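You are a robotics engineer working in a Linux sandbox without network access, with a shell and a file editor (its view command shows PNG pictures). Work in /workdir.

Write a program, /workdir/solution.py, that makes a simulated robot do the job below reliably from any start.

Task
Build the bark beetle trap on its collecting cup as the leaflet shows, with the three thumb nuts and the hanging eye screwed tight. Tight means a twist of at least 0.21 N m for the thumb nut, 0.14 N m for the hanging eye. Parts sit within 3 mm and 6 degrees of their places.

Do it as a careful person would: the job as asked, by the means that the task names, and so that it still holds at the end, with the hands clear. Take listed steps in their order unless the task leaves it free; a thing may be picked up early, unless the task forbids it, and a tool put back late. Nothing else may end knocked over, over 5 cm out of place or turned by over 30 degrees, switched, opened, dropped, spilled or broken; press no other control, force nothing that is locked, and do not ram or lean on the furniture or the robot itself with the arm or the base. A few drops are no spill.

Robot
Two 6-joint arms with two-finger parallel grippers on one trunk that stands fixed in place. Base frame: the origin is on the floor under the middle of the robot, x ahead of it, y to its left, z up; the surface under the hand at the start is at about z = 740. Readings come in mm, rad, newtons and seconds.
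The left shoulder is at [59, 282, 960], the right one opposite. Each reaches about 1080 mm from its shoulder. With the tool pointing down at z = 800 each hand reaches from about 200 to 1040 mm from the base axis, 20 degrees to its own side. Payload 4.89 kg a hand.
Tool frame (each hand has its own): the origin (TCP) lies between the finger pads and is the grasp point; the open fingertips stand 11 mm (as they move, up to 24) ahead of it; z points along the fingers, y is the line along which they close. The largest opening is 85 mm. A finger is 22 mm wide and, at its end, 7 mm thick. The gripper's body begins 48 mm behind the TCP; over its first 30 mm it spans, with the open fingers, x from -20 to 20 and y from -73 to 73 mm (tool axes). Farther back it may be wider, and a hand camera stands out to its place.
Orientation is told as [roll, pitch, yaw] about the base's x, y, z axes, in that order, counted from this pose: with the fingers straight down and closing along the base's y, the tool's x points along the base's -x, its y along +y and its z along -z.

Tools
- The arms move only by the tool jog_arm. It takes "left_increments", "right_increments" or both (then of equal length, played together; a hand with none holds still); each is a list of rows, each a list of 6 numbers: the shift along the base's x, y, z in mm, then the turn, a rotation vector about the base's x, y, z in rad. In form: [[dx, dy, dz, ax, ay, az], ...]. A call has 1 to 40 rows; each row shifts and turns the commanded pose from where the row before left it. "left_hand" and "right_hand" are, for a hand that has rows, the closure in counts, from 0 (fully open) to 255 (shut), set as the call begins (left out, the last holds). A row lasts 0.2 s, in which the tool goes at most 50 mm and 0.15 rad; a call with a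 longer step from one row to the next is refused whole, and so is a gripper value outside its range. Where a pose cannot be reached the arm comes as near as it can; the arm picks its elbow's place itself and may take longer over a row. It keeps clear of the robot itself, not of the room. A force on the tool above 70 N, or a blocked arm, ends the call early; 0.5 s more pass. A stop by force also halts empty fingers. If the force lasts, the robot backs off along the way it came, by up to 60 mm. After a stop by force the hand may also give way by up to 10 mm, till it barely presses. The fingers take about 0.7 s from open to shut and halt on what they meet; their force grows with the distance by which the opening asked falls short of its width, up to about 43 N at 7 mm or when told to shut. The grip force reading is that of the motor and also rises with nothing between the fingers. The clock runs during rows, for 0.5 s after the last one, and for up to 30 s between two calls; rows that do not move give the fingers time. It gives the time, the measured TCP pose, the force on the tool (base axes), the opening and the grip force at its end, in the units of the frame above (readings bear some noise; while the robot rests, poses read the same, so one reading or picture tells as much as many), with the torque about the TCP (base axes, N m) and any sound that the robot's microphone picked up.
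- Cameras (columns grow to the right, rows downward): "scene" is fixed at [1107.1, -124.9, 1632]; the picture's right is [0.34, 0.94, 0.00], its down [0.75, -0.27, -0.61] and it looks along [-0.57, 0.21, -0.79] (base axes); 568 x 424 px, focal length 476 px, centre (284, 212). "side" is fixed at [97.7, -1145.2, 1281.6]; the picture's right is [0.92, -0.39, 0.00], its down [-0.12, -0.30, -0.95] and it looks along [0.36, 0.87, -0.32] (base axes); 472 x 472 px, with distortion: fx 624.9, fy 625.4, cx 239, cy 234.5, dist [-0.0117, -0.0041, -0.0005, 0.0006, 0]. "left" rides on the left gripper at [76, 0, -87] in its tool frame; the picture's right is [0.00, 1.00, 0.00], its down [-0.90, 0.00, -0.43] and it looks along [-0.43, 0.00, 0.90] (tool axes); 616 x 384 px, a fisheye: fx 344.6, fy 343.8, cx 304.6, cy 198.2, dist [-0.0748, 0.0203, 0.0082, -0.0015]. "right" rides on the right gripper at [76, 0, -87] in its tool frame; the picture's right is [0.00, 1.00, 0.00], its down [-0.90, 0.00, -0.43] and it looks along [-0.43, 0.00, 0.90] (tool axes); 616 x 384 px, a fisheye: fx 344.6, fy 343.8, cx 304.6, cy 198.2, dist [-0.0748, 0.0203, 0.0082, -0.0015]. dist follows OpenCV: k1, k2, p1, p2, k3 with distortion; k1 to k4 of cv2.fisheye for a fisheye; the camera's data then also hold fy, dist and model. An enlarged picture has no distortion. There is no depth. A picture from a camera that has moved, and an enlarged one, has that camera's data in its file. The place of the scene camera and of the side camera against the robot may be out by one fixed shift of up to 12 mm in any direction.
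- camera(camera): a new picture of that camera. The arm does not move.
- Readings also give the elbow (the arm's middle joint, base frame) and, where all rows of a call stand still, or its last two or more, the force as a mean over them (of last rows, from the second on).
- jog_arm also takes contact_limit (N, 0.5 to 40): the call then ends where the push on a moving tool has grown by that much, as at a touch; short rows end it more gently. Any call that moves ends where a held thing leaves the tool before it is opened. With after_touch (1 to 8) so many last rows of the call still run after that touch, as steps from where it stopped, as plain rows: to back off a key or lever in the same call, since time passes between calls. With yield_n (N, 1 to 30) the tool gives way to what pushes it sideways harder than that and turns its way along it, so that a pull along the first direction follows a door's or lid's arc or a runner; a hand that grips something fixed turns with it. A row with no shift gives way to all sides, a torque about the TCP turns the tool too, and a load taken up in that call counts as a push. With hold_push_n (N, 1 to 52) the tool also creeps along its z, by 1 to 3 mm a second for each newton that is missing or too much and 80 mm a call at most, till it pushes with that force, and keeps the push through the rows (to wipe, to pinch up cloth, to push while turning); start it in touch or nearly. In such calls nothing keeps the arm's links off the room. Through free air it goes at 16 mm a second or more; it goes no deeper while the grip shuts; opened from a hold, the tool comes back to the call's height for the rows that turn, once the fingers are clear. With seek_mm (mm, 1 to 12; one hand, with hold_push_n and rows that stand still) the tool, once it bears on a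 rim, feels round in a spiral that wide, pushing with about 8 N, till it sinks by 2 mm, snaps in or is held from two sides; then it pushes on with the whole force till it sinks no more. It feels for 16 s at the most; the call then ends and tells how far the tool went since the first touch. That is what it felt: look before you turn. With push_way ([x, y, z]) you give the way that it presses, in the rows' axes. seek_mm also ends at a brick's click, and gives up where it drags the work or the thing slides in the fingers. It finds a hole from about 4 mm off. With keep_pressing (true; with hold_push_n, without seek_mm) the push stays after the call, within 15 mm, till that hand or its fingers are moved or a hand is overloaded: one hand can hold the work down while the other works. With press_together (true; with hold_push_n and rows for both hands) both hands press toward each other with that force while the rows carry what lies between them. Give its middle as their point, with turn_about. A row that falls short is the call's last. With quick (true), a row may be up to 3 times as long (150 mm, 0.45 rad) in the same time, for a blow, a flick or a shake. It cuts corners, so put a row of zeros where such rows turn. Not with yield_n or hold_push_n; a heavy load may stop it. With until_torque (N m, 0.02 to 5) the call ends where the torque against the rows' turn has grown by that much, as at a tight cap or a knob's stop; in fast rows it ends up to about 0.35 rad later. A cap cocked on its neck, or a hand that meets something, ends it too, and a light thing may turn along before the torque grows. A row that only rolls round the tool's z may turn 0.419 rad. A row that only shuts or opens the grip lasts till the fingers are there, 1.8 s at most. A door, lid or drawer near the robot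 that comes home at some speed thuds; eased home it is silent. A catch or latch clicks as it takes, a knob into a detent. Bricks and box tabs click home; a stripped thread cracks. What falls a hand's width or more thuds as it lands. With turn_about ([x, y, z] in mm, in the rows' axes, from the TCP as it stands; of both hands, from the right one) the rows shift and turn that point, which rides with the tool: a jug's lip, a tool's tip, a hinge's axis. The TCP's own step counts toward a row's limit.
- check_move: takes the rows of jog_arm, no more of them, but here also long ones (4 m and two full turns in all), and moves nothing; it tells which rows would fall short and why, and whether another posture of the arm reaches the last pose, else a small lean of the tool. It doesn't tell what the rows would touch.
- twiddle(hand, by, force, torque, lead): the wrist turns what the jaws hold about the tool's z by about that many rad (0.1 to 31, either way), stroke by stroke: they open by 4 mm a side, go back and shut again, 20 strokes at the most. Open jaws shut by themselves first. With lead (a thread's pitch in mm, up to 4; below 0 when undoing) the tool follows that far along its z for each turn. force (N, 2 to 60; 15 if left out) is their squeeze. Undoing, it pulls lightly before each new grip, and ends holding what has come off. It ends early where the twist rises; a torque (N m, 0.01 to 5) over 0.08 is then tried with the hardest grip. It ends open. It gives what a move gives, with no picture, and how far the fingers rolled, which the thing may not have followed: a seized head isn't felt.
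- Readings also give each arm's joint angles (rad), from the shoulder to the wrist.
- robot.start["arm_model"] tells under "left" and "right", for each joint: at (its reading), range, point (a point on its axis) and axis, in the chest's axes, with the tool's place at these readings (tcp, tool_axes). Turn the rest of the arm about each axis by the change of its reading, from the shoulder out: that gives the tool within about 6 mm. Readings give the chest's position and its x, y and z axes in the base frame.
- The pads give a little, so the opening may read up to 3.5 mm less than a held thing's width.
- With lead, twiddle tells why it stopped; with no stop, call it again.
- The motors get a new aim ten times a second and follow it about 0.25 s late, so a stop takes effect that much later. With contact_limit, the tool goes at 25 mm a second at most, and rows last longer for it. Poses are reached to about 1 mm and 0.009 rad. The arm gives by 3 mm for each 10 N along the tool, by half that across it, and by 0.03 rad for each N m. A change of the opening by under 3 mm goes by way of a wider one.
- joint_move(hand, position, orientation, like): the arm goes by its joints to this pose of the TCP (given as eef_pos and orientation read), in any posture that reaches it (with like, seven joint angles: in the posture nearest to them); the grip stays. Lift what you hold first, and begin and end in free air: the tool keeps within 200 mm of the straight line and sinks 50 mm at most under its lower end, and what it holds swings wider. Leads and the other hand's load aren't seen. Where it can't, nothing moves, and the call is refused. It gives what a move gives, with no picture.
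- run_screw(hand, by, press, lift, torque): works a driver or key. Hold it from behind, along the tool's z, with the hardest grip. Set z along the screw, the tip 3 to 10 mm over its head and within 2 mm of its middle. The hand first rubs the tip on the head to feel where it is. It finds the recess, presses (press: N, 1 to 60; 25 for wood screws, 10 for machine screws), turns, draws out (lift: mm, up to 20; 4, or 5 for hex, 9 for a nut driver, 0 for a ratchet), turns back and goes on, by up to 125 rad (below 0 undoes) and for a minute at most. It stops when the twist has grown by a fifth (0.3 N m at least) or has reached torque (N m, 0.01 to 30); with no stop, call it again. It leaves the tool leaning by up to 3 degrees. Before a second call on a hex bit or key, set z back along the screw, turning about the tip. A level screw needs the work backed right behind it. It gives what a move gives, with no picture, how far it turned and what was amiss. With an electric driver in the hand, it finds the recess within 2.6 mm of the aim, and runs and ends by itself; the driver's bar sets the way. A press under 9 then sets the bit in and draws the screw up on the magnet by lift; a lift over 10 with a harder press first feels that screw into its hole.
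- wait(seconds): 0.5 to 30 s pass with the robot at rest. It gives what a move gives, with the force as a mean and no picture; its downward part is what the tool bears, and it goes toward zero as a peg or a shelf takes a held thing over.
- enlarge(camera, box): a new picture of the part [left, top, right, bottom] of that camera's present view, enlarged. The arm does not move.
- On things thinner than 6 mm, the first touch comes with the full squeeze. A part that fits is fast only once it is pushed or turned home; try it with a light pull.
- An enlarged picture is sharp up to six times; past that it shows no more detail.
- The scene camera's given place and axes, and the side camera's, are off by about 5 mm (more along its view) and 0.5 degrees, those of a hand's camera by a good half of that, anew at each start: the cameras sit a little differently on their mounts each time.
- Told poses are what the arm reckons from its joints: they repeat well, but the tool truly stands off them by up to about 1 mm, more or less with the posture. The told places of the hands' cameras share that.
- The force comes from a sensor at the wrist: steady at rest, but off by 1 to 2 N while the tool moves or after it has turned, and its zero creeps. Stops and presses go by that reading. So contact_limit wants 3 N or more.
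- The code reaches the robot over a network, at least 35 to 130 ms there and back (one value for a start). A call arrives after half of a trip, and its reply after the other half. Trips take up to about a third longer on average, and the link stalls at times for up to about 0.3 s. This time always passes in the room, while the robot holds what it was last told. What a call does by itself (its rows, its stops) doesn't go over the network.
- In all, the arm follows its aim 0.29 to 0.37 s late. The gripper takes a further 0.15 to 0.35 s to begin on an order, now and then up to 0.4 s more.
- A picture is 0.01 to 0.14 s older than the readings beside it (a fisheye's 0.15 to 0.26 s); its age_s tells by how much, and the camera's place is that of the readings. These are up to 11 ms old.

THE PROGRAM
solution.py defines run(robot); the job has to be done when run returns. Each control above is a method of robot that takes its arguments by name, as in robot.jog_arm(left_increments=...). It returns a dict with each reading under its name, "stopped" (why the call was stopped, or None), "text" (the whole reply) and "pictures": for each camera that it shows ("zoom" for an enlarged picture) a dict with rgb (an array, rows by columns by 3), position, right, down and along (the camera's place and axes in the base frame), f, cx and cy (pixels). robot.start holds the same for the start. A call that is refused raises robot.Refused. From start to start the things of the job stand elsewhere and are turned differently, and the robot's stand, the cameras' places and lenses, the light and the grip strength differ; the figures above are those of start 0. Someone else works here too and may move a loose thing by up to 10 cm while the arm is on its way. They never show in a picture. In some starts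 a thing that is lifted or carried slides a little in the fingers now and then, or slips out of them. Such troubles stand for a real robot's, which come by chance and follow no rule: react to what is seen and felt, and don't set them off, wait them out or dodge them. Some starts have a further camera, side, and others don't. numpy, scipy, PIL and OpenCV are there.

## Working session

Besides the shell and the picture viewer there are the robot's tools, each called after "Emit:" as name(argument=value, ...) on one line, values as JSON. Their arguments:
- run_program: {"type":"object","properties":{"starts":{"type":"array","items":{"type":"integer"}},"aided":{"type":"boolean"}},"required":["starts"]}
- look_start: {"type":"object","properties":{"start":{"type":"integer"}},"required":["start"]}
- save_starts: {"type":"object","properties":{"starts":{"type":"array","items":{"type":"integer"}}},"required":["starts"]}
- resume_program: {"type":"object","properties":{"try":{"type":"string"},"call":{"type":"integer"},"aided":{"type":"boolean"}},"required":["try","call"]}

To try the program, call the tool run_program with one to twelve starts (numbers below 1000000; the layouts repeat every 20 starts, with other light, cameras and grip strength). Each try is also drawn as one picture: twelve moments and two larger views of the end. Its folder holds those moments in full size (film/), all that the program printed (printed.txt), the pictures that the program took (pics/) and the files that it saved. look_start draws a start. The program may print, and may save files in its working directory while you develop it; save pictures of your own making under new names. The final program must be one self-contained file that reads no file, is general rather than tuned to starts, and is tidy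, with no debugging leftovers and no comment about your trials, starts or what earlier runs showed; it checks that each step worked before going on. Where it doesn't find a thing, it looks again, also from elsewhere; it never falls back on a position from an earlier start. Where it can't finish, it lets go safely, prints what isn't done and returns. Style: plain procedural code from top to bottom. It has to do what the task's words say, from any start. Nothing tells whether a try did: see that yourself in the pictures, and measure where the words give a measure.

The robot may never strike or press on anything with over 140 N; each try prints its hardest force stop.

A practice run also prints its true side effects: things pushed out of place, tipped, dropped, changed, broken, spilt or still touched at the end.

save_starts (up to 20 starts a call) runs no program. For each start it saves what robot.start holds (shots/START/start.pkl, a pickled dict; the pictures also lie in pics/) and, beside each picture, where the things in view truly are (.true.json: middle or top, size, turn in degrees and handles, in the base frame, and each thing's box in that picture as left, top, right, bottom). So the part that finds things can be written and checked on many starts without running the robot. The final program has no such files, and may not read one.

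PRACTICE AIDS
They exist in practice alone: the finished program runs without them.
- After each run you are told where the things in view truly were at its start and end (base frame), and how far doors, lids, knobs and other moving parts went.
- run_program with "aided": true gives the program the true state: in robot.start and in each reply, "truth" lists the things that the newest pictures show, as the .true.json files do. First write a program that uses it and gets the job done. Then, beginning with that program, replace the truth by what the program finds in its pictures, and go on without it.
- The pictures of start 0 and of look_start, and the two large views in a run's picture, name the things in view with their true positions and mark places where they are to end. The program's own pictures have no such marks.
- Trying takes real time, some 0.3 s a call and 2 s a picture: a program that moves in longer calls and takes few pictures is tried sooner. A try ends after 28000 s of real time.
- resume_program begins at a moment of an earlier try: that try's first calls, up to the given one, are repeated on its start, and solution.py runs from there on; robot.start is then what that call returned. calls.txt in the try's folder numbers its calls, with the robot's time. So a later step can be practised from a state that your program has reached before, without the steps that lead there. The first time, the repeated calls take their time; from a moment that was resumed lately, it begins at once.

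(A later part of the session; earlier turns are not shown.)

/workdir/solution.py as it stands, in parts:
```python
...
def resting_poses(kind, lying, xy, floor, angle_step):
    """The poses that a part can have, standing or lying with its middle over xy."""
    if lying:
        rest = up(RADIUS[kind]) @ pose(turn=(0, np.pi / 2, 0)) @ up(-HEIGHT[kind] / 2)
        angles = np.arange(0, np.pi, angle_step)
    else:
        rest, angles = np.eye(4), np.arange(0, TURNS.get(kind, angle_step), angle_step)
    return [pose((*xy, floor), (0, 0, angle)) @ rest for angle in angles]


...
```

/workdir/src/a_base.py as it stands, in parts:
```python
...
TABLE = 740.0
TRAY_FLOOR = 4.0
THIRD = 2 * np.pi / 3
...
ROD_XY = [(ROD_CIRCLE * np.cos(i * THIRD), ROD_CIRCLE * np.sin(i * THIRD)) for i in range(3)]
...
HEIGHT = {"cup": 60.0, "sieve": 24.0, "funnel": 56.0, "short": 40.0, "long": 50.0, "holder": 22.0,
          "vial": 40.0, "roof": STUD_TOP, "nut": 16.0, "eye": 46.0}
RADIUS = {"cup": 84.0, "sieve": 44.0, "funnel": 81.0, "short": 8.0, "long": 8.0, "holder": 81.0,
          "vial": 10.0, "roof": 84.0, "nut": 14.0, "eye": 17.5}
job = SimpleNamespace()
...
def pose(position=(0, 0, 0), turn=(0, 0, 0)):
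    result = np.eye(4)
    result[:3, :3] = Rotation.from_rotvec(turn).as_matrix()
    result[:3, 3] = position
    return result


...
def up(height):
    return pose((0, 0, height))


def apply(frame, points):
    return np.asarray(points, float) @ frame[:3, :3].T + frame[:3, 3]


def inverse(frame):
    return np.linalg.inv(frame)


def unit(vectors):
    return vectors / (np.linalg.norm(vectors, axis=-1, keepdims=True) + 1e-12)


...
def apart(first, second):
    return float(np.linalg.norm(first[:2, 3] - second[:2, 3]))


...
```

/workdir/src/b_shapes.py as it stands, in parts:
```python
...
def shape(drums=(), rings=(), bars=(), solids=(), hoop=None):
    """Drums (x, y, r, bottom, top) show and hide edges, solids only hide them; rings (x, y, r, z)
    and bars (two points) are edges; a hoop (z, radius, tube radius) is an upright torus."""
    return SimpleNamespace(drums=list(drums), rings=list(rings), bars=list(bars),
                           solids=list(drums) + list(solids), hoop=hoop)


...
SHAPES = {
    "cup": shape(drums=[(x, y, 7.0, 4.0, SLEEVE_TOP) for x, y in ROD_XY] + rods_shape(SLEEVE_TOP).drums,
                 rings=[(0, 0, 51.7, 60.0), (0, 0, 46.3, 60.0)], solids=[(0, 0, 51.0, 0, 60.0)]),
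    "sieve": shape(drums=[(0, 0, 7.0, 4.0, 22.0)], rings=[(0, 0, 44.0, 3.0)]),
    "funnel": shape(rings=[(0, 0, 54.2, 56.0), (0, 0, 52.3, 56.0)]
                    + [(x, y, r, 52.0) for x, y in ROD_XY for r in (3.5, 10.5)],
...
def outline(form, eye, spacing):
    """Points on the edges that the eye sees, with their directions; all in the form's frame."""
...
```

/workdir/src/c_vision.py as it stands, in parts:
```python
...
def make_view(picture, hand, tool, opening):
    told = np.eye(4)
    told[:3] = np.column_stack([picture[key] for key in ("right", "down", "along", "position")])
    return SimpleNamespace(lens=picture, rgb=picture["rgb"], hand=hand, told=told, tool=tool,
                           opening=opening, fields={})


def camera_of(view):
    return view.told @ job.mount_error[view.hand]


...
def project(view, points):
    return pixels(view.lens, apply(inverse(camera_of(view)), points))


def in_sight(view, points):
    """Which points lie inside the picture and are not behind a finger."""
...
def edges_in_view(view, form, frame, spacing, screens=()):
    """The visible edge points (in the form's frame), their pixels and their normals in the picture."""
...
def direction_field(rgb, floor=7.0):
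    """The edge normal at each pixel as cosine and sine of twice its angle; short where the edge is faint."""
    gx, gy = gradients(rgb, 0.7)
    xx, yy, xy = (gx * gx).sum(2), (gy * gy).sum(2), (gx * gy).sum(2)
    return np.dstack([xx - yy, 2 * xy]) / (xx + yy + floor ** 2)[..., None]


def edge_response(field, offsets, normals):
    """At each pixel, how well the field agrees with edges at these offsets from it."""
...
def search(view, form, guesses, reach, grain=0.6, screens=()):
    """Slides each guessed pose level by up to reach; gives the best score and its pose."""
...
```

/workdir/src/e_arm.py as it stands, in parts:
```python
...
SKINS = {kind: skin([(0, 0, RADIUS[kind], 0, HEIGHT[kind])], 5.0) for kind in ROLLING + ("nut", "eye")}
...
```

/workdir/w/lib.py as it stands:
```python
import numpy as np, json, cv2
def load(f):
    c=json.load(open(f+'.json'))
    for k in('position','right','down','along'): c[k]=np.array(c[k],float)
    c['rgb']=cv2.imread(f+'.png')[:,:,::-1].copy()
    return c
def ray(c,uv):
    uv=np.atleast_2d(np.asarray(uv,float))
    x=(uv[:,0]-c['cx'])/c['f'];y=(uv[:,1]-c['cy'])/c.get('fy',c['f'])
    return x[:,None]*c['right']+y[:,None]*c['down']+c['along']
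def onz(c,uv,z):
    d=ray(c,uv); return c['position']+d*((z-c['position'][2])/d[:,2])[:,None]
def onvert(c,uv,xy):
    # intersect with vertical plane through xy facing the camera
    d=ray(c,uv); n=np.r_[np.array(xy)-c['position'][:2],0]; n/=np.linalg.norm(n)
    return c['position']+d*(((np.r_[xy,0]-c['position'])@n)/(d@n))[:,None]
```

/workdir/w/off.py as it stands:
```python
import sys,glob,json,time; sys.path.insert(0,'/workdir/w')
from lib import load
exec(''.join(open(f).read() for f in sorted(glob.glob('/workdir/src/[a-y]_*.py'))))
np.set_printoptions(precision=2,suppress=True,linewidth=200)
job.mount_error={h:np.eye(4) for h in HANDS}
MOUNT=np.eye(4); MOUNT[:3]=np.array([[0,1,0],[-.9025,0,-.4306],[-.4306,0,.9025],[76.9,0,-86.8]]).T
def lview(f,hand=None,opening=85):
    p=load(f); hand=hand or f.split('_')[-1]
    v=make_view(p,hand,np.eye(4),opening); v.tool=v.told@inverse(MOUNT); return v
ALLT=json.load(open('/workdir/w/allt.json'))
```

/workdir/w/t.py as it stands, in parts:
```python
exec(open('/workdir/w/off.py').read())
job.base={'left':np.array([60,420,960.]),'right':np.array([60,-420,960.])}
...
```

View /workdir/w/a.png

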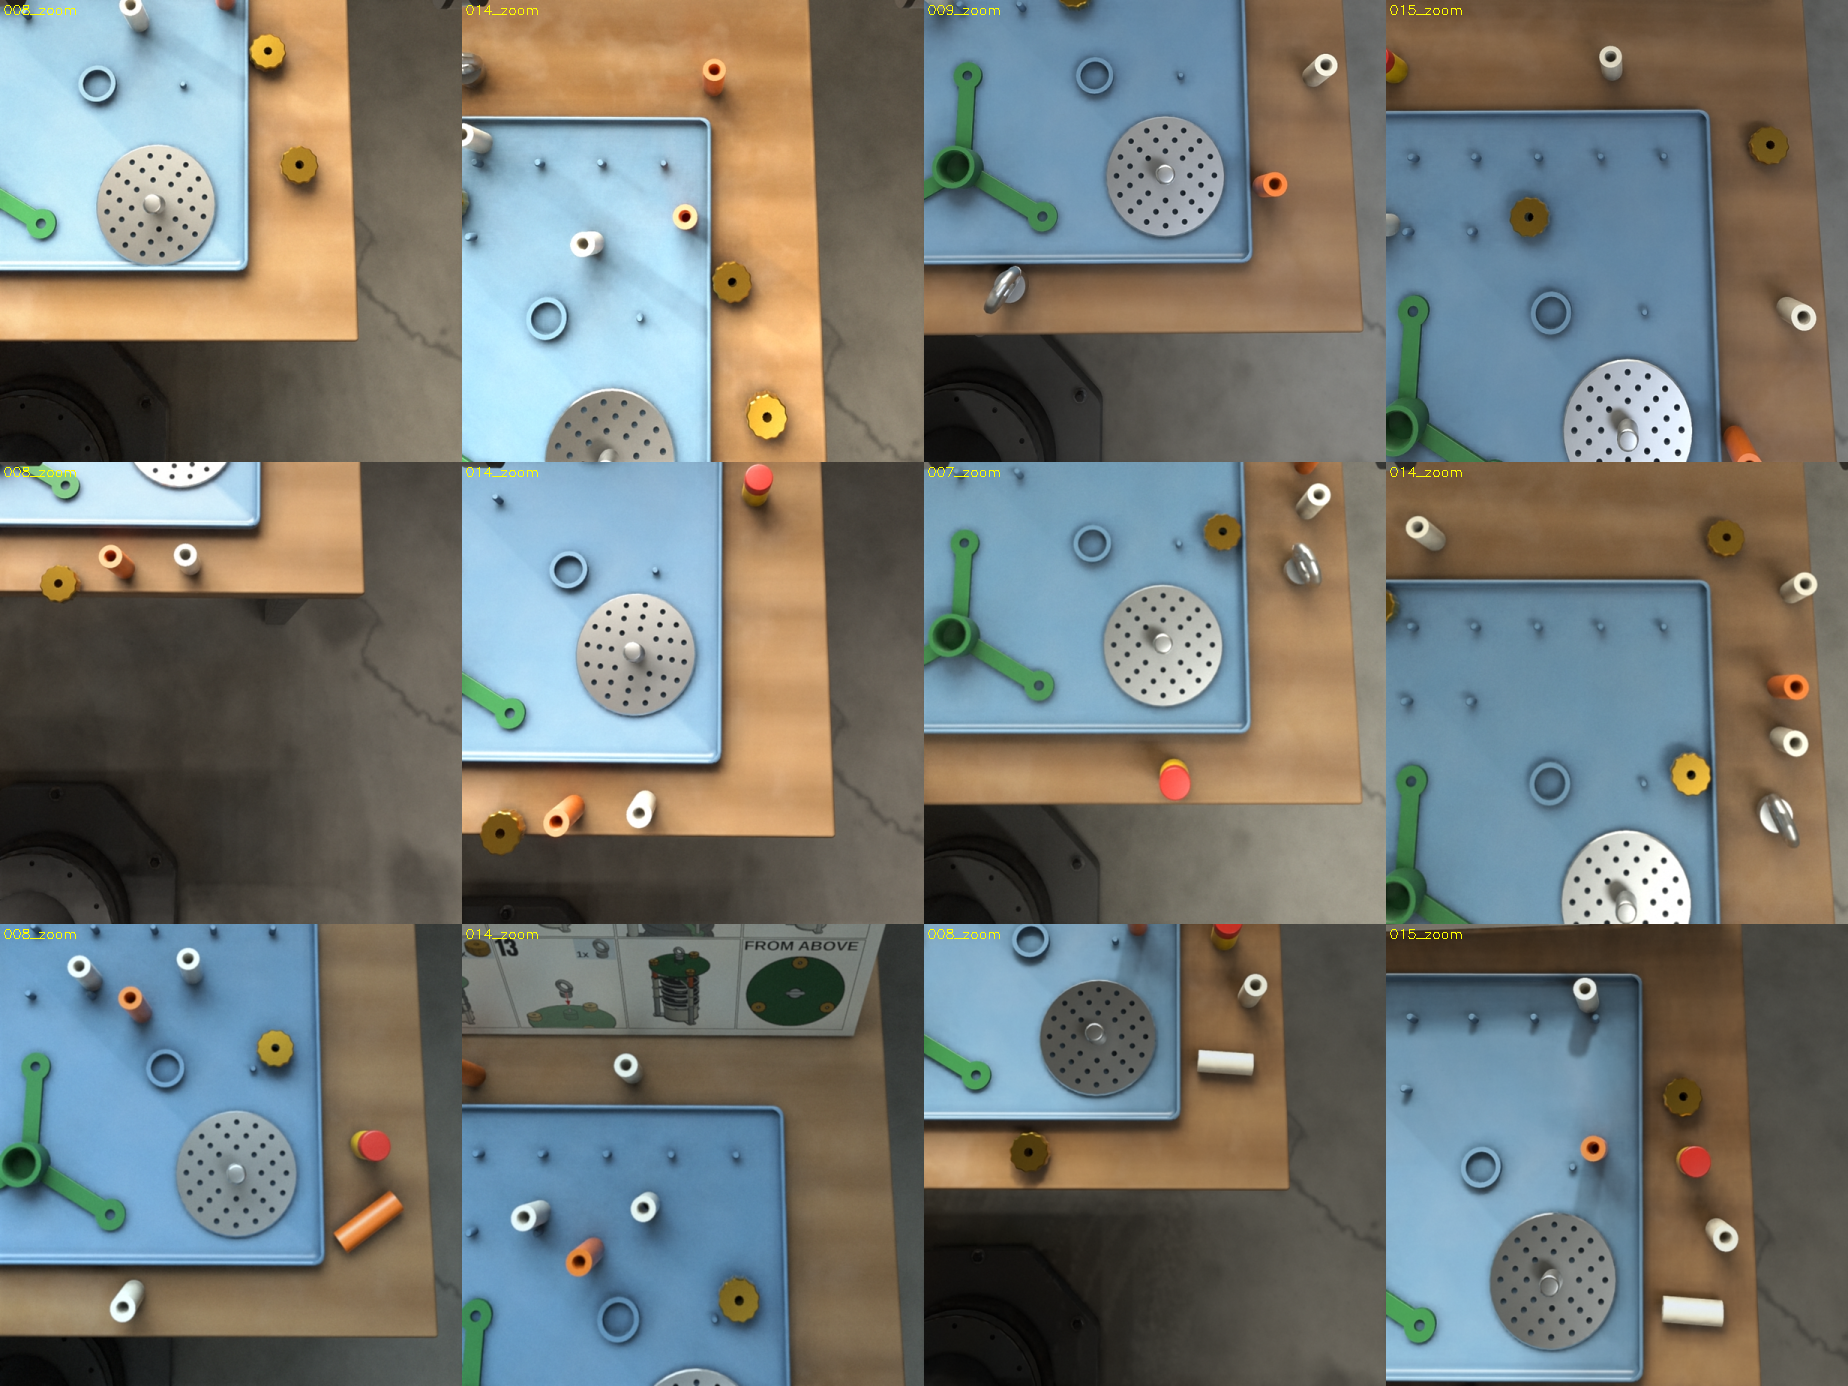

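```bash
cd /workdir && cat > src/d_survey.py <<'E'
# ---------------------------------------------------------------- finding the parts on the table

MAP_CORNER = np.array([250.0, -580.0])
MAP_CELL = 1.25
MAP_SIZE = (680, 1024)
COUNT = {"cup": 1, "roof": 1, "funnel": 3, "sieve": 1, "holder": 1, "short": 6, "long": 3, "vial": 1,
         "nut": 3, "eye": 1}
LARGE = ("cup", "roof", "funnel", "sieve", "holder")
ROLLING = ("short", "long", "vial")
SMALL = ROLLING + ("nut", "eye")
SYMMETRY = {"cup": THIRD, "roof": THIRD, "funnel": THIRD, "holder": THIRD, "eye": np.pi}
LOW = 7
EDGE_LEVEL = {"cup": 56, "roof": LOW, "funnel": 56, "sieve": LOW, "holder": LOW, "short": 42, "long": 56,
              "vial": 42, "nut": 20, "eye": 20}
# The least and the greatest red, green and blue of a part, as shares of its strongest colour.
TINT = {"short": ((0.82, 0.85, 0.72), (1, 1, 1)), "long": ((0.97, 0.3, 0), (1, 0.93, 0.72)),
        "vial": ((0.97, 0, 0), (1, 0.92, 0.6)), "nut": ((0.85, 0.62, 0), (1, 1, 0.75)),
        "eye": ((0.68, 0.7, 0.55), (1, 1, 1)), "funnel": ((0, 0, 0), (1, 1, 1)),
        "cup": ((0.7, 0.6, 0.35), (1, 1, 1)), "sieve": ((0.7, 0.75, 0.65), (1, 1, 1)),
        "roof": ((0, 0.97, 0), (0.9, 1, 0.95)), "holder": ((0, 0, 0), (1, 1, 1))}


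def map_points(cells, z):
    cells = np.asarray(cells, float).reshape(-1, 2)
    return np.c_[MAP_CORNER + MAP_CELL * cells, np.full(len(cells), z)]


def map_cells(points):
    cells = np.rint((np.asarray(points)[..., :2] - MAP_CORNER) / MAP_CELL).astype(int)
    return tuple(np.clip(cells, 0, np.array(MAP_SIZE) - 1).T)


def top_view(views, z):
    """The views merged on the level z, steep and sharp ones counting most: colours and edge directions."""
    coarse = (MAP_SIZE[0] // 8, MAP_SIZE[1] // 8)
    points = map_points(np.indices(coarse).transpose(1, 2, 0) * 8 + 3.5, z)
    total = np.full((*MAP_SIZE, 6), 1e-6, np.float32)
    for view in views:
        steep = in_sight(view, points) * unit(camera_of(view)[:3, 3] - points)[:, 2] ** 10
        steep = cv2.erode(steep.reshape(coarse).astype(np.float32), np.ones((3, 3)))
        steep = np.maximum(steep - 0.03, 0) * (view.lens["f"] / 350) ** 2
        left, top, width, height = cv2.boundingRect(np.uint8(steep > 0))
        if width:
            part, size = np.s_[top:top + height, left:left + width], (8 * width, 8 * height)
            spots = cv2.resize(project(view, points).reshape(*coarse, 2).astype(np.float32)[part], size)
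            flat = cv2.remap(view.rgb, spots, None, cv2.INTER_LINEAR, borderMode=cv2.BORDER_REPLICATE)
            layers = np.dstack([flat, direction_field(flat), np.ones(size[::-1], np.float32)])
            total[8 * top:8 * (top + height), 8 * left:8 * (left + width)] += (
                layers * cv2.resize(steep[part], size)[..., None])
    total /= total[..., 5:] + 1e-3
    return SimpleNamespace(colour=total[..., :3], field=total[..., 3:5])


def resting_poses(kind, lying, xy, floor, angle_step):
    """The poses that a part can have, standing or lying with its middle over xy."""
    if lying:
        rest = up(RADIUS[kind]) @ pose(turn=(0, np.pi / 2, 0)) @ up(-HEIGHT[kind] / 2)
        angles = np.arange(0, np.pi, angle_step)
    else:
        rest, angles = np.eye(4), np.arange(0, SYMMETRY.get(kind, angle_step), angle_step)
    return [pose((*xy, floor), (0, 0, angle)) @ rest for angle in angles]


def middle_of(part):
    return apply(part.frame, (0, 0, HEIGHT[part.kind] / 2))


def floor_at(point):
    return TABLE + TRAY_FLOOR * job.trays[map_cells(point)]


def likely_spots(field, kind, lying, level):
    """Where the top view's edges look like the part's edges at that level, the likeliest first."""
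    if kind == "eye":
        # Bright metal has no steady outline, but it shows edges in all directions at once.
        response = 4 * (cv2.GaussianBlur(np.linalg.norm(field, axis=2), (0, 0), 6)
                        - np.linalg.norm(cv2.GaussianBlur(field, (0, 0), 6), axis=2))
    else:
        response = np.zeros(MAP_SIZE, np.float32)
        angle_step = 0.06 if kind == "holder" else np.pi / 14 if lying else np.pi
        for frame in resting_poses(kind, lying, (0, 0), 0, angle_step):
            points, directions = outline(SHAPES[kind], apply(inverse(frame), (0, 0, 2000)), 1.0)
            points, directions = apply(frame, points), directions @ frame[:3, :3].T
            keep = (np.abs(points[:, 2] - level) < 10) & (np.abs(directions[:, 2]) < 0.9)
            normals = unit(np.c_[directions[keep, 0], -directions[keep, 1]])
            response = np.maximum(response, edge_response(field, points[keep, 1::-1] / MAP_CELL, normals))
    peaks = np.argwhere((response == cv2.dilate(response, np.ones((15, 15)))) & (response > 0.15))
    return map_points(peaks[np.argsort(-response[tuple(peaks.T)])], 0)[:, :2]


def tint_of(view, form, frame):
    """The middle colour inside the form's outline, as shares of its strongest channel."""
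    mask = np.zeros(view.rgb.shape[:2], np.uint8)
    spots = edges_in_view(view, form, frame, 2.0)[1]
    if len(spots) < 3:
        return np.ones(3)
    cv2.fillConvexPoly(mask, cv2.convexHull(np.int32(np.rint(0.85 * spots + 0.15 * spots.mean(0)))), 1)
    colour = np.median(view.rgb[mask > 0], axis=0) + 1.0
    return colour / colour.max()


def tint_agreement(kind, tint):
    return float(np.exp(-np.sum((tint - np.clip(tint, *TINT[kind])) ** 2) / 0.1 ** 2))


def judge(views, kind, lying, xy):
    """Scores a part at a spot by its whole outline and its colour in the best views."""
    middle = np.array([*xy, TABLE + HEIGHT[kind] / 2])
    around = middle + min(RADIUS[kind] + 10, 45) * np.array([(1, 0, 0), (-1, 0, 0), (0, 1, 0), (0, -1, 0)])
    ranked = sorted(((unit(camera_of(view)[:3, 3] - middle)[2] ** 5 * view.lens["f"], view) for view in views),
                    key=lambda pair: -pair[0])
    guesses = resting_poses(kind, lying, xy, floor_at(xy), 0.03 if kind in LARGE else np.pi / 20)
    weights, scores, tints = [], [], []
    for weight, view in ranked:
        if len(scores) < 4 and max(scores, default=1) > 0.3 and in_sight(view, around).all():
            score, frame = search(view, SHAPES[kind], guesses, 3.0 if scores else 14.0 if kind == "eye" else 6.0)
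            guesses = guesses if scores else [frame]
            weights.append(weight)
            scores.append(score)
            tints.append(tint_of(view, SHAPES[kind], frame))
    score = np.average(scores, weights=weights) * tint_agreement(kind, np.median(tints, axis=0)) if scores else 0.0
    return SimpleNamespace(kind=kind, frame=guesses[0], lying=lying, score=score, tints=tints)


def find_trays(colour):
    blue = (colour[..., 2] > 1.18 * colour[..., 0]) & (colour[..., 2] > 0.97 * colour[..., 1]) & (colour[..., 2] > 70)
    blue = cv2.morphologyEx(np.uint8(blue), cv2.MORPH_OPEN, np.ones((5, 5)))
    trays = np.zeros(MAP_SIZE, np.uint8)
    for contour in cv2.findContours(blue, cv2.RETR_EXTERNAL, cv2.CHAIN_APPROX_SIMPLE)[0]:
        if cv2.contourArea(contour) * MAP_CELL ** 2 > 15000:
            cv2.fillConvexPoly(trays, np.int32(cv2.boxPoints(cv2.minAreaRect(contour))), 1)
    return trays


def find_wood(colour):
    return (colour[..., 0] > 1.3 * colour[..., 2]) & (colour[..., 0] > 1.1 * colour[..., 1])


def find_leaflet(low):
    """The pose of the leaflet's lower edge: a long line with the bare table before it and print behind it."""
    wood = np.float32(find_wood(low.colour))
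    printed = (1 - wood) * (1 - job.trays) * np.minimum(8 * cv2.blur(np.linalg.norm(low.field, axis=2), (25, 25)), 1)
    wood, printed = (cv2.resize(layer, None, fx=0.25, fy=0.25, interpolation=cv2.INTER_AREA) for layer in (wood, printed))
    x, y = (np.indices((91, 91)) - 45) * 4 * MAP_CELL
    best = (0.3, None)
    for angle in np.arange(-0.8, 0.8, 0.025):
        ahead, aside = x * np.cos(angle) + y * np.sin(angle), y * np.cos(angle) - x * np.sin(angle)
        before, behind = (np.float32((abs(aside) < 205) & (abs(ahead - at) < abs(at))) for at in (-8, 15))
        response = cv2.filter2D(wood, -1, before / before.sum()) * cv2.filter2D(printed, -1, behind / behind.sum())
        if response.max() > best[0]:
            cell = np.array(np.unravel_index(response.argmax(), response.shape)) * 4 + 1.5
            best = (response.max(), pose(map_points(cell, TABLE)[0], (0, 0, angle)))
    return best[1]


def taken(xy, parts, leaflet):
    """Whether the spot belongs to one of the parts or to the leaflet."""
    if leaflet is not None:
        ahead, aside, _ = apply(inverse(leaflet), (*xy, TABLE))
        if ahead > 0 and abs(aside) < 215 + ahead / 2:
            return True
    for part in parts:
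        core = {"cup": 60, "funnel": 45, "holder": 20, "roof": 84, "sieve": 44}.get(part.kind, RADIUS[part.kind] + 7)
        axis = apply(part.frame, [(0, 0, share * HEIGHT[part.kind]) for share in (0.2, 0.5, 0.8)])
        lugs = apply(part.frame, np.c_[ROD_XY, np.zeros(3)])
        if (np.linalg.norm(axis[:, :2] - xy, axis=1).min() < core
                or part.kind in LARGE and part.kind in SYMMETRY and np.linalg.norm(lugs[:, :2] - xy, axis=1).min() < 16):
            return True
    return False


def recognise(views, kinds, known):
    """The loose parts of these kinds that the views show, apart from the known ones. Also maps the table."""
    tops = {level: top_view(views, TABLE + level) for level in {LOW} | {EDGE_LEVEL[kind] for kind in kinds}}
    job.trays = find_trays(tops[LOW].colour)
    job.wood = find_wood(tops[LOW].colour)
    job.clutter = np.linalg.norm(tops[LOW].field, axis=2)
    leaflet = find_leaflet(tops[LOW])
    if leaflet is not None:
        job.leaflet = apply(leaflet, [(0.45 * z, y, z) for z in range(10, 280, 15) for y in range(-225, 226, 15)])
    found = []
    for group in (LARGE, SMALL):
        candidates = []
        for kind in (kind for kind in group if kind in kinds):
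            for lying in (False, True)[:1 + (kind in ROLLING)]:
                level = LOW if lying else EDGE_LEVEL[kind]
                spots = likely_spots(tops[level].field, kind, lying, level)[:150]
                spots = [xy for xy in spots if not taken(xy, known + found, leaflet)]
                spare = 2 if kind in LARGE else 5 if lying else 25
                candidates += [judge(views, kind, lying, xy) for xy in spots[:COUNT[kind] + spare]]
        job.candidates = candidates
        for part in sorted(candidates, key=lambda part: -part.score):
            wanted = sum(other.kind == part.kind for other in known + found) < COUNT[part.kind]
            if wanted and part.score > 0.36 and not taken(middle_of(part)[:2], found, None):
                found.append(part)
    return found


E
cat > w/det.py <<'E'
exec(open('/workdir/w/off.py').read())
import pickle,re
ims=[]
for d in sys.argv[1:]:
    s=int(re.search(r'start(\d+)',d)[1])%20
    t0=time.time()
    views=[make_view(*a) for a in pickle.load(open(d+'/survey.pkl','rb'))]
    parts=recognise(views,list(COUNT),[])
    o=f'{d[-12:]} {time.time()-t0:.0f}s '
    for kind in COUNT:
        P=[p for p in parts if p.kind==kind]
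        o+=f'\n  {kind}' if kind in SMALL else f' {kind}'
        if len(P)<COUNT[kind]: o+=' MISSING'
        for c in P:
            m=middle_of(c)
            t=min(ALLT[str(s)],key=lambda t:np.linalg.norm(t['centre'][:2]-m[:2])); dd=np.linalg.norm(t['centre'][:2]-m[:2])
            ok=kind in t['name'] and dd<(25 if kind in LARGE else 8) if kind not in('nut','eye','roof') else dd>15
            o+=f" {c.score:.2f}"+'L'*c.lying+('' if ok else f'WRONG({m[0]:.0f},{m[1]:.0f})')
        if kind in SMALL:
            if P: T=np.array([np.median(c.tints,axis=0) for c in P]); o+=f' tint{T.min(0)}{T.max(0)}'
            C=sorted([c for c in job.candidates if c.kind==kind and all(apart(c.frame,p.frame)>15 for p in P)],key=lambda c:-c.score)
            o+=' | '+' '.join(f"{c.score:.2f}"+'L'*c.lying+('(taken)' if taken(middle_of(c)[:2],parts,None) else '(%.0f,%.0f)'%tuple(middle_of(c)[:2])) for c in C[:2])
    print(o)
    im=np.uint8(top_view(views,760).colour[...,::-1]).copy()
    im[cv2.Canny(job.trays*255,50,100)>0]=(255,0,255)
    if len(job.leaflet): im[map_cells(job.leaflet)]=(0,0,255); cv2.line(im,*[tuple(int(x) for x in map_cells(job.leaflet[i])[::-1]) for i in(0,30)],(0,0,255),2)
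    for p in parts: im[map_cells(apply(p.frame,SKINS[p.kind]))]=(255,255,0)
    im=im[::-1,::-1].copy()
    for p in parts:
        r,c=map_cells(middle_of(p)); cv2.putText(im,p.kind,(int(MAP_SIZE[1]-c+10),int(MAP_SIZE[0]-r)),0,.6,(0,255,255),1)
    ims.append(cv2.resize(im,None,fx=.6,fy=.6,interpolation=cv2.INTER_AREA))
while len(ims)%3: ims.append(ims[0]*0)
cv2.imwrite('w/a.png',np.vstack([np.hstack(ims[i:i+3]) for i in range(0,len(ims),3)]))
E
python3 w/det.py runs/008_start*
```

```text
/008_start12 61s  cup MISSING roof 0.78 funnel 0.66WRONG(559,12) 0.64 0.58 sieve 0.76 holder 0.75
  short 0.96 0.94 0.91 0.90 0.87 0.85 tint[0.99 0.93 0.82][1.   1.   0.94] | 0.43L(647,574) 0.30L(850,608)
  long 0.89 0.85 0.82 tint[1.   0.48 0.18][1.   0.54 0.3 ] | 0.36L(850,638) 0.33L(850,613)
  vial 0.83 tint[1.   0.28 0.22][1.   0.28 0.22] | 0.64(taken) 0.45(taken)
  nut 0.84 0.66 0.63 tint[1.   0.76 0.24][1.   0.78 0.26] | 0.37(520,76) 0.33(taken)
  eye 0.59 tint[0.99 1.   1.  ][0.99 1.   1.  ] | 0.38(taken) 0.37(420,-114)
/008_start14 54s  cup 0.58 roof 0.81 funnel 0.70 0.68 0.67 sieve 0.74 holder 0.78
  short 0.79 0.79 0.78 0.76 0.67 0.49 tint[0.95 0.83 0.68][1.   1.   0.99] | 0.34L(915,-455) 0.31(1031,396)
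  long 0.87 0.82 0.60 tint[1.   0.53 0.25][1.   0.65 0.39] | 0.62(taken) 0.58(taken)
  vial 0.78 tint[1.   0.36 0.29][1.   0.36 0.29] | 0.46(taken) 0.45(taken)
  nut 0.80 0.72 0.63 tint[1.   0.75 0.23][1.   0.76 0.25] | 0.36(903,652) 0.32(843,683)
  eye 0.54 tint[1.   0.89 0.79][1.   0.89 0.79] | 0.43(538,223) 0.42(547,-82)
/008_start15 57s  cup 0.67 roof 0.76 funnel 0.69 0.63 0.62 sieve 0.76 holder 0.75
  short 0.94 0.94 0.90 0.88 0.87 0.85 tint[1.   0.92 0.78][1.   0.96 0.83] | 0.50L(859,-502) 0.34L(604,526)
  long 0.84 0.84 0.82 tint[1.   0.5  0.18][1.   0.51 0.2 ] | 0.44(taken) 0.41(taken)
  vial 0.86 tint[1.   0.45 0.29][1.   0.45 0.29] | 0.52(taken) 0.48(taken)
  nut 0.83 0.78 0.64 tint[1.   0.75 0.22][1.   0.78 0.26] | 0.32(taken) 0.29(843,593)
  eye 0.46 tint[1.   0.79 0.58][1.   0.79 0.58] | 0.36(415,-112) 0.34(631,590)
/008_start16 62s  cup 0.55 roof 0.72 funnel 0.75 0.73 0.71 sieve 0.71 holder 0.74
  short 0.89 0.84 0.83 0.82 0.81 0.60 tint[0.86 0.97 0.96][0.98 1.   1.  ] | 0.32L(taken) 0.31L(taken)
  long 0.85 0.77 0.75L tint[1.   0.62 0.37][1.   0.69 0.52] | 0.41(taken) 0.30L(taken)
  vial 0.81 tint[1.   0.4  0.28][1.   0.4  0.28] | 0.52(taken) 0.49(taken)
  nut 0.82 0.57 0.57 tint[1.   0.81 0.27][1.   0.86 0.32] | 0.26(604,584) 0.25(724,693)
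  eye 0.37 tint[1.   0.98 0.96][1.   0.98 0.96] | 0.38(taken) 0.37(taken)
/008_start17 47s  cup 0.63 roof 0.78 funnel 0.74 0.73 0.67 sieve 0.72 holder 0.79
  short 0.92 0.89 0.87 0.83 0.80 0.72L tint[0.96 0.95 0.85][1. 1. 1.] | 0.29(642,130) 0.27(1001,404)
  long 0.90 0.80 0.79 tint[1.   0.52 0.2 ][1.   0.68 0.4 ] | 0.44(taken) 0.41L(taken)
  vial 0.84 tint[1.   0.3  0.22][1.   0.3  0.22] | 0.59(taken) 0.45(taken)
  nut 0.61 0.56 0.51 tint[1.   0.72 0.16][1.   0.75 0.24] | 0.30(taken) 0.30(863,660)
  eye 0.58 tint[1.   0.83 0.56][1.   0.83 0.56] | 0.55(412,-140) 0.49(441,-74)
s/008_start6 58s  cup 0.60 roof 0.81 funnel 0.81 0.78 0.71 sieve 0.69 holder 0.74
  short 0.85 0.82 0.79 0.79 0.76 0.72 tint[0.99 0.94 0.83][1.   1.   0.99] | 0.71(taken) 0.43L(857,-446)
  long 0.86 0.79 0.74 tint[1.   0.68 0.41][1.   0.88 0.66] | 0.42(taken) 0.36(taken)
  vial 0.73 tint[1.   0.57 0.5 ][1.   0.57 0.5 ] | 0.50(taken) 0.44(taken)
  nut 0.81 0.73 0.71 tint[1.   0.75 0.24][1.   0.78 0.26] | 0.36(taken) 0.35(taken)
  eye 0.42 tint[1.   0.83 0.6 ][1.   0.83 0.6 ] | 0.44(taken) 0.41(403,318)
```

View /workdir/w/a.png

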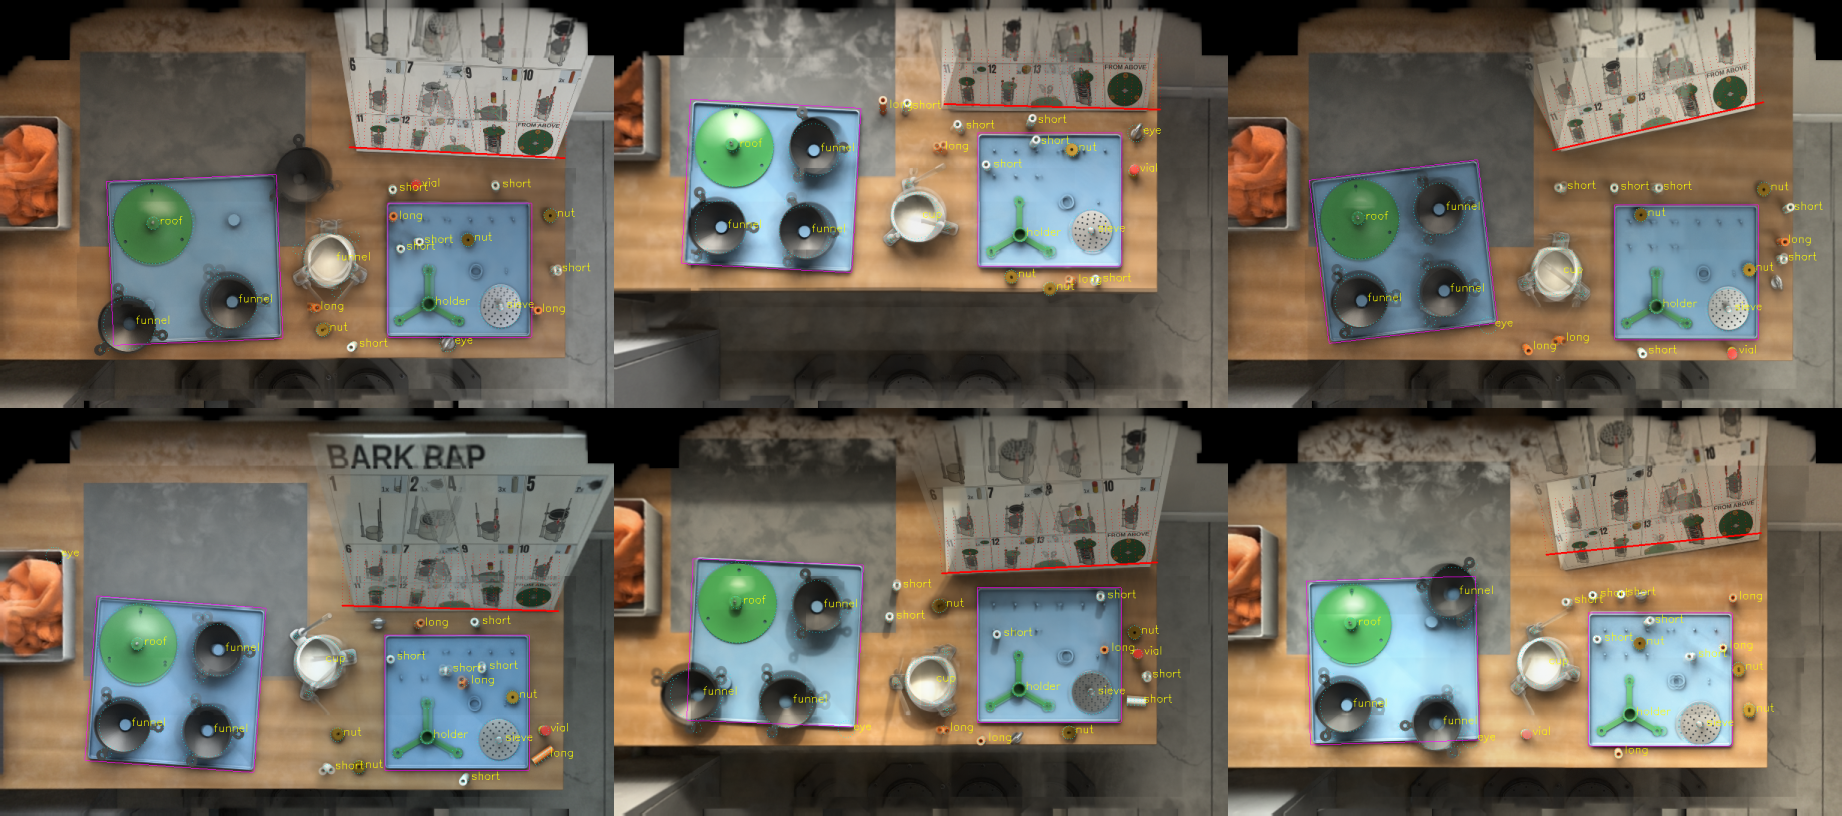

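```bash
cd /workdir && ls && wc -l src/*.py w/*.py && cat w/build.sh && cat src/a_base.py src/b_shapes.py
```

```text
__pycache__
pics
runs
shots
solution.py
src
start0
w
   86 src/a_base.py
   94 src/b_shapes.py
  173 src/c_vision.py
  198 src/d_survey.py
  209 src/e_arm.py
   33 w/det.py
   42 w/head.py
   16 w/lib.py
   12 w/m.py
   14 w/mont.py
   10 w/off.py
    5 w/t.py
    5 w/x.py
  897 total
#!/bin/bash
# build.sh [extra files]
cd /workdir; cat src/[a-y]_*.py "$@" > solution.py; python3 -m py_compile solution.py
"""Builds the bark beetle trap on its collecting cup, in the order of the leaflet.

Lengths are in mm and angles in rad. A pose is a 4 x 4 matrix. A part's own frame has its origin
in the middle of its underside and its z along its axis.
"""
from types import SimpleNamespace

import cv2
import numpy as np
from scipy.optimize import least_squares
from scipy.spatial.transform import Rotation

HANDS = ("left", "right")
SIDE = {"left": 1.0, "right": -1.0}
TABLE = 740.0
TRAY_FLOOR = 4.0
THIRD = 2 * np.pi / 3
ROD_CIRCLE = 70.0
ROD_XY = [(ROD_CIRCLE * np.cos(i * THIRD), ROD_CIRCLE * np.sin(i * THIRD)) for i in range(3)]
ROD_TOP = 257.0
SLEEVE_TOP = 90.0
LUG_BOTTOM = 48.0
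PLATE = 4.0
STUD_TOP = 41.0
BOSS_TOP = 32.0
HEIGHT = {"cup": 60.0, "sieve": 24.0, "funnel": 56.0, "short": 40.0, "long": 50.0, "holder": 22.0,
          "vial": 40.0, "roof": STUD_TOP, "nut": 16.0, "eye": 46.0}
RADIUS = {"cup": 84.0, "sieve": 44.0, "funnel": 81.0, "short": 8.0, "long": 8.0, "holder": 81.0,
          "vial": 10.0, "roof": 84.0, "nut": 14.0, "eye": 17.5}

job = SimpleNamespace()


class Unfinished(Exception):
    """A step that cannot be completed."""


# ---------------------------------------------------------------- geometry

def pose(position=(0, 0, 0), turn=(0, 0, 0)):
    result = np.eye(4)
    result[:3, :3] = Rotation.from_rotvec(turn).as_matrix()
    result[:3, 3] = position
    return result


def yawed(angle):
    return pose(turn=(0, 0, angle))


def up(height):
    return pose((0, 0, height))


def apply(frame, points):
    return np.asarray(points, float) @ frame[:3, :3].T + frame[:3, 3]


def inverse(frame):
    return np.linalg.inv(frame)


def unit(vectors):
    return vectors / (np.linalg.norm(vectors, axis=-1, keepdims=True) + 1e-12)


def step_between(first, second):
    """The shift and the turn, in base axes, that lead from one pose to another."""
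    turn = Rotation.from_matrix(second[:3, :3] @ first[:3, :3].T).as_rotvec()
    return np.r_[second[:3, 3] - first[:3, 3], turn]


def stepped(frame, step):
    result = pose(turn=step[3:]) @ frame
    result[:3, 3] = frame[:3, 3] + step[:3]
    return result


def apart(first, second):
    return float(np.linalg.norm(first[:2, 3] - second[:2, 3]))


def lean_of(frame):
    return float(np.arccos(np.clip(frame[2, 2], -1, 1)))


# ---------------------------------------------------------------- the shapes of the parts

def shape(drums=(), rings=(), bars=(), solids=(), hoop=None):
    """Drums (x, y, r, bottom, top) show and hide edges, solids only hide them; rings (x, y, r, z)
    and bars (two points) are edges; a hoop (z, radius, tube radius) is an upright torus."""
    return SimpleNamespace(drums=list(drums), rings=list(rings), bars=list(bars),
                           solids=list(drums) + list(solids), hoop=hoop)


def spokes(inner, outer, half_width, z):
    return [apply(yawed(i * THIRD), [(inner, y, z), (outer, y, z)])
            for i in range(3) for y in (-half_width, half_width)]


def rods_shape(bare_from, places=ROD_XY, top=ROD_TOP):
    return shape(drums=[(x, y, 3.0, bare_from, top - 1.5) for x, y in places])


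SHAPES = {
    "cup": shape(drums=[(x, y, 7.0, 4.0, SLEEVE_TOP) for x, y in ROD_XY] + rods_shape(SLEEVE_TOP).drums,
                 rings=[(0, 0, 51.7, 60.0), (0, 0, 46.3, 60.0)], solids=[(0, 0, 51.0, 0, 60.0)]),
    "sieve": shape(drums=[(0, 0, 7.0, 4.0, 22.0)], rings=[(0, 0, 44.0, 3.0)]),
    "funnel": shape(rings=[(0, 0, 54.2, 56.0), (0, 0, 52.3, 56.0)]
                    + [(x, y, r, 52.0) for x, y in ROD_XY for r in (3.5, 10.5)],
                    solids=[(0, 0, 54.2, 42.0, 56.0)]),
    "holder": shape(drums=[(0, 0, 14.6, 0, 22.0)], bars=spokes(18, 60, 6.0, PLATE),
                    rings=[(0, 0, 11.8, 22.0)] + [(x, y, r, PLATE) for x, y in ROD_XY for r in (3.7, 10.5)]),
    "roof": shape(drums=[(0, 0, 12.8, 16.0, BOSS_TOP)],
                  rings=[(0, 0, 83.8, 3.0)] + [(x, y, 3.8, PLATE) for x, y in ROD_XY]),
    "short": shape(drums=[(0, 0, 8.0, 0, 40.0)], rings=[(0, 0, 4.4, 0), (0, 0, 4.4, 40.0)]),
    "long": shape(drums=[(0, 0, 8.0, 0, 50.0)], rings=[(0, 0, 4.4, 0), (0, 0, 4.4, 50.0)]),
    "vial": shape(drums=[(0, 0, 10.0, 0, 39.5)]),
    "nut": shape(drums=[(0, 0, 13.4, 4.0, 15.0)], rings=[(0, 0, 3.1, 16.0)]),
    "eye": shape(drums=[(0, 0, 11.0, 0, 12.0)], hoop=(29.0, 13.0, 4.5)),
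}


def hidden_by(form, points, eye):
    """Which points the form's solids hide from the eye; all in the form's frame."""
    hidden = np.zeros(len(points), bool)
    rays = eye - points + 1e-9
    for x, y, radius, bottom, top in form.solids:
        start = points[:, :2] - (x, y)
        a = (rays[:, :2] ** 2).sum(1)
        b = (start * rays[:, :2]).sum(1)
        root = np.sqrt(np.maximum(b * b - a * ((start ** 2).sum(1) - (radius - 0.05) ** 2), 0))
        caps = np.sort((np.array([[bottom + 0.05], [top - 0.05]]) - points[:, 2]) / rays[:, 2], axis=0)
        enters = np.maximum(np.maximum((-b - root) / a, caps[0]), 0)
        hidden |= enters < np.minimum(np.minimum((-b + root) / a, caps[1]), 1)
    if form.hoop:
        offsets = hoop_line(form.hoop, 24)[0][None] - points[:, None]
        along = np.maximum((offsets * unit(rays)[:, None]).sum(2), 0)
        gaps = np.linalg.norm(offsets - along[..., None] * unit(rays)[:, None], axis=2)
        hidden |= gaps.min(1) < form.hoop[2] - 0.2
    return hidden


def hoop_line(hoop, count):
    angles = np.linspace(0, 2 * np.pi, count, endpoint=False)
    cos, sin = np.cos(angles), np.sin(angles)
    return np.c_[hoop[1] * cos, 0 * cos, hoop[0] + hoop[1] * sin], np.c_[-sin, 0 * cos, cos]


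def outline(form, eye, spacing):
    """Points on the edges that the eye sees, with their directions; all in the form's frame."""
    points, directions = [], []
    rings, bars = list(form.rings), list(form.bars)
    for x, y, radius, bottom, top in form.drums:
        rings += [(x, y, radius, bottom), (x, y, radius, top)]
        distance = np.hypot(eye[0] - x, eye[1] - y)
        if distance > 1.5 * radius:
            for sign in (-1, 1):
                angle = np.arctan2(eye[1] - y, eye[0] - x) + sign * np.arccos(radius / distance)
                foot = (x + radius * np.cos(angle), y + radius * np.sin(angle))
                bars.append(np.array([(*foot, bottom), (*foot, top)]))
    for x, y, radius, z in rings:
        angles = np.linspace(0, 2 * np.pi, max(14, int(2 * np.pi * radius / spacing)), endpoint=False)
        cos, sin = np.cos(angles), np.sin(angles)
        points.append(np.c_[x + radius * cos, y + radius * sin, z + 0 * cos])
        directions.append(np.c_[-sin, cos, 0 * cos])
    for start, end in bars:
        count = int(np.linalg.norm(np.cross(end - start, unit(eye - end))) / spacing) + 1
        points.append(start + np.outer((np.arange(count) + 0.5) / count, end - start))
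        directions.append(np.tile(unit(end - start), (count, 1)))
    if form.hoop:
        middles, tangents = hoop_line(form.hoop, int(2 * np.pi * form.hoop[1] / spacing))
        for sign in (-1, 1):
            points.append(middles + sign * form.hoop[2] * unit(np.cross(tangents, eye - middles)))
            directions.append(tangents)
    points, directions = np.vstack(points), np.vstack(directions)
    seen = ~hidden_by(form, points, eye)
    return points[seen], directions[seen]
```

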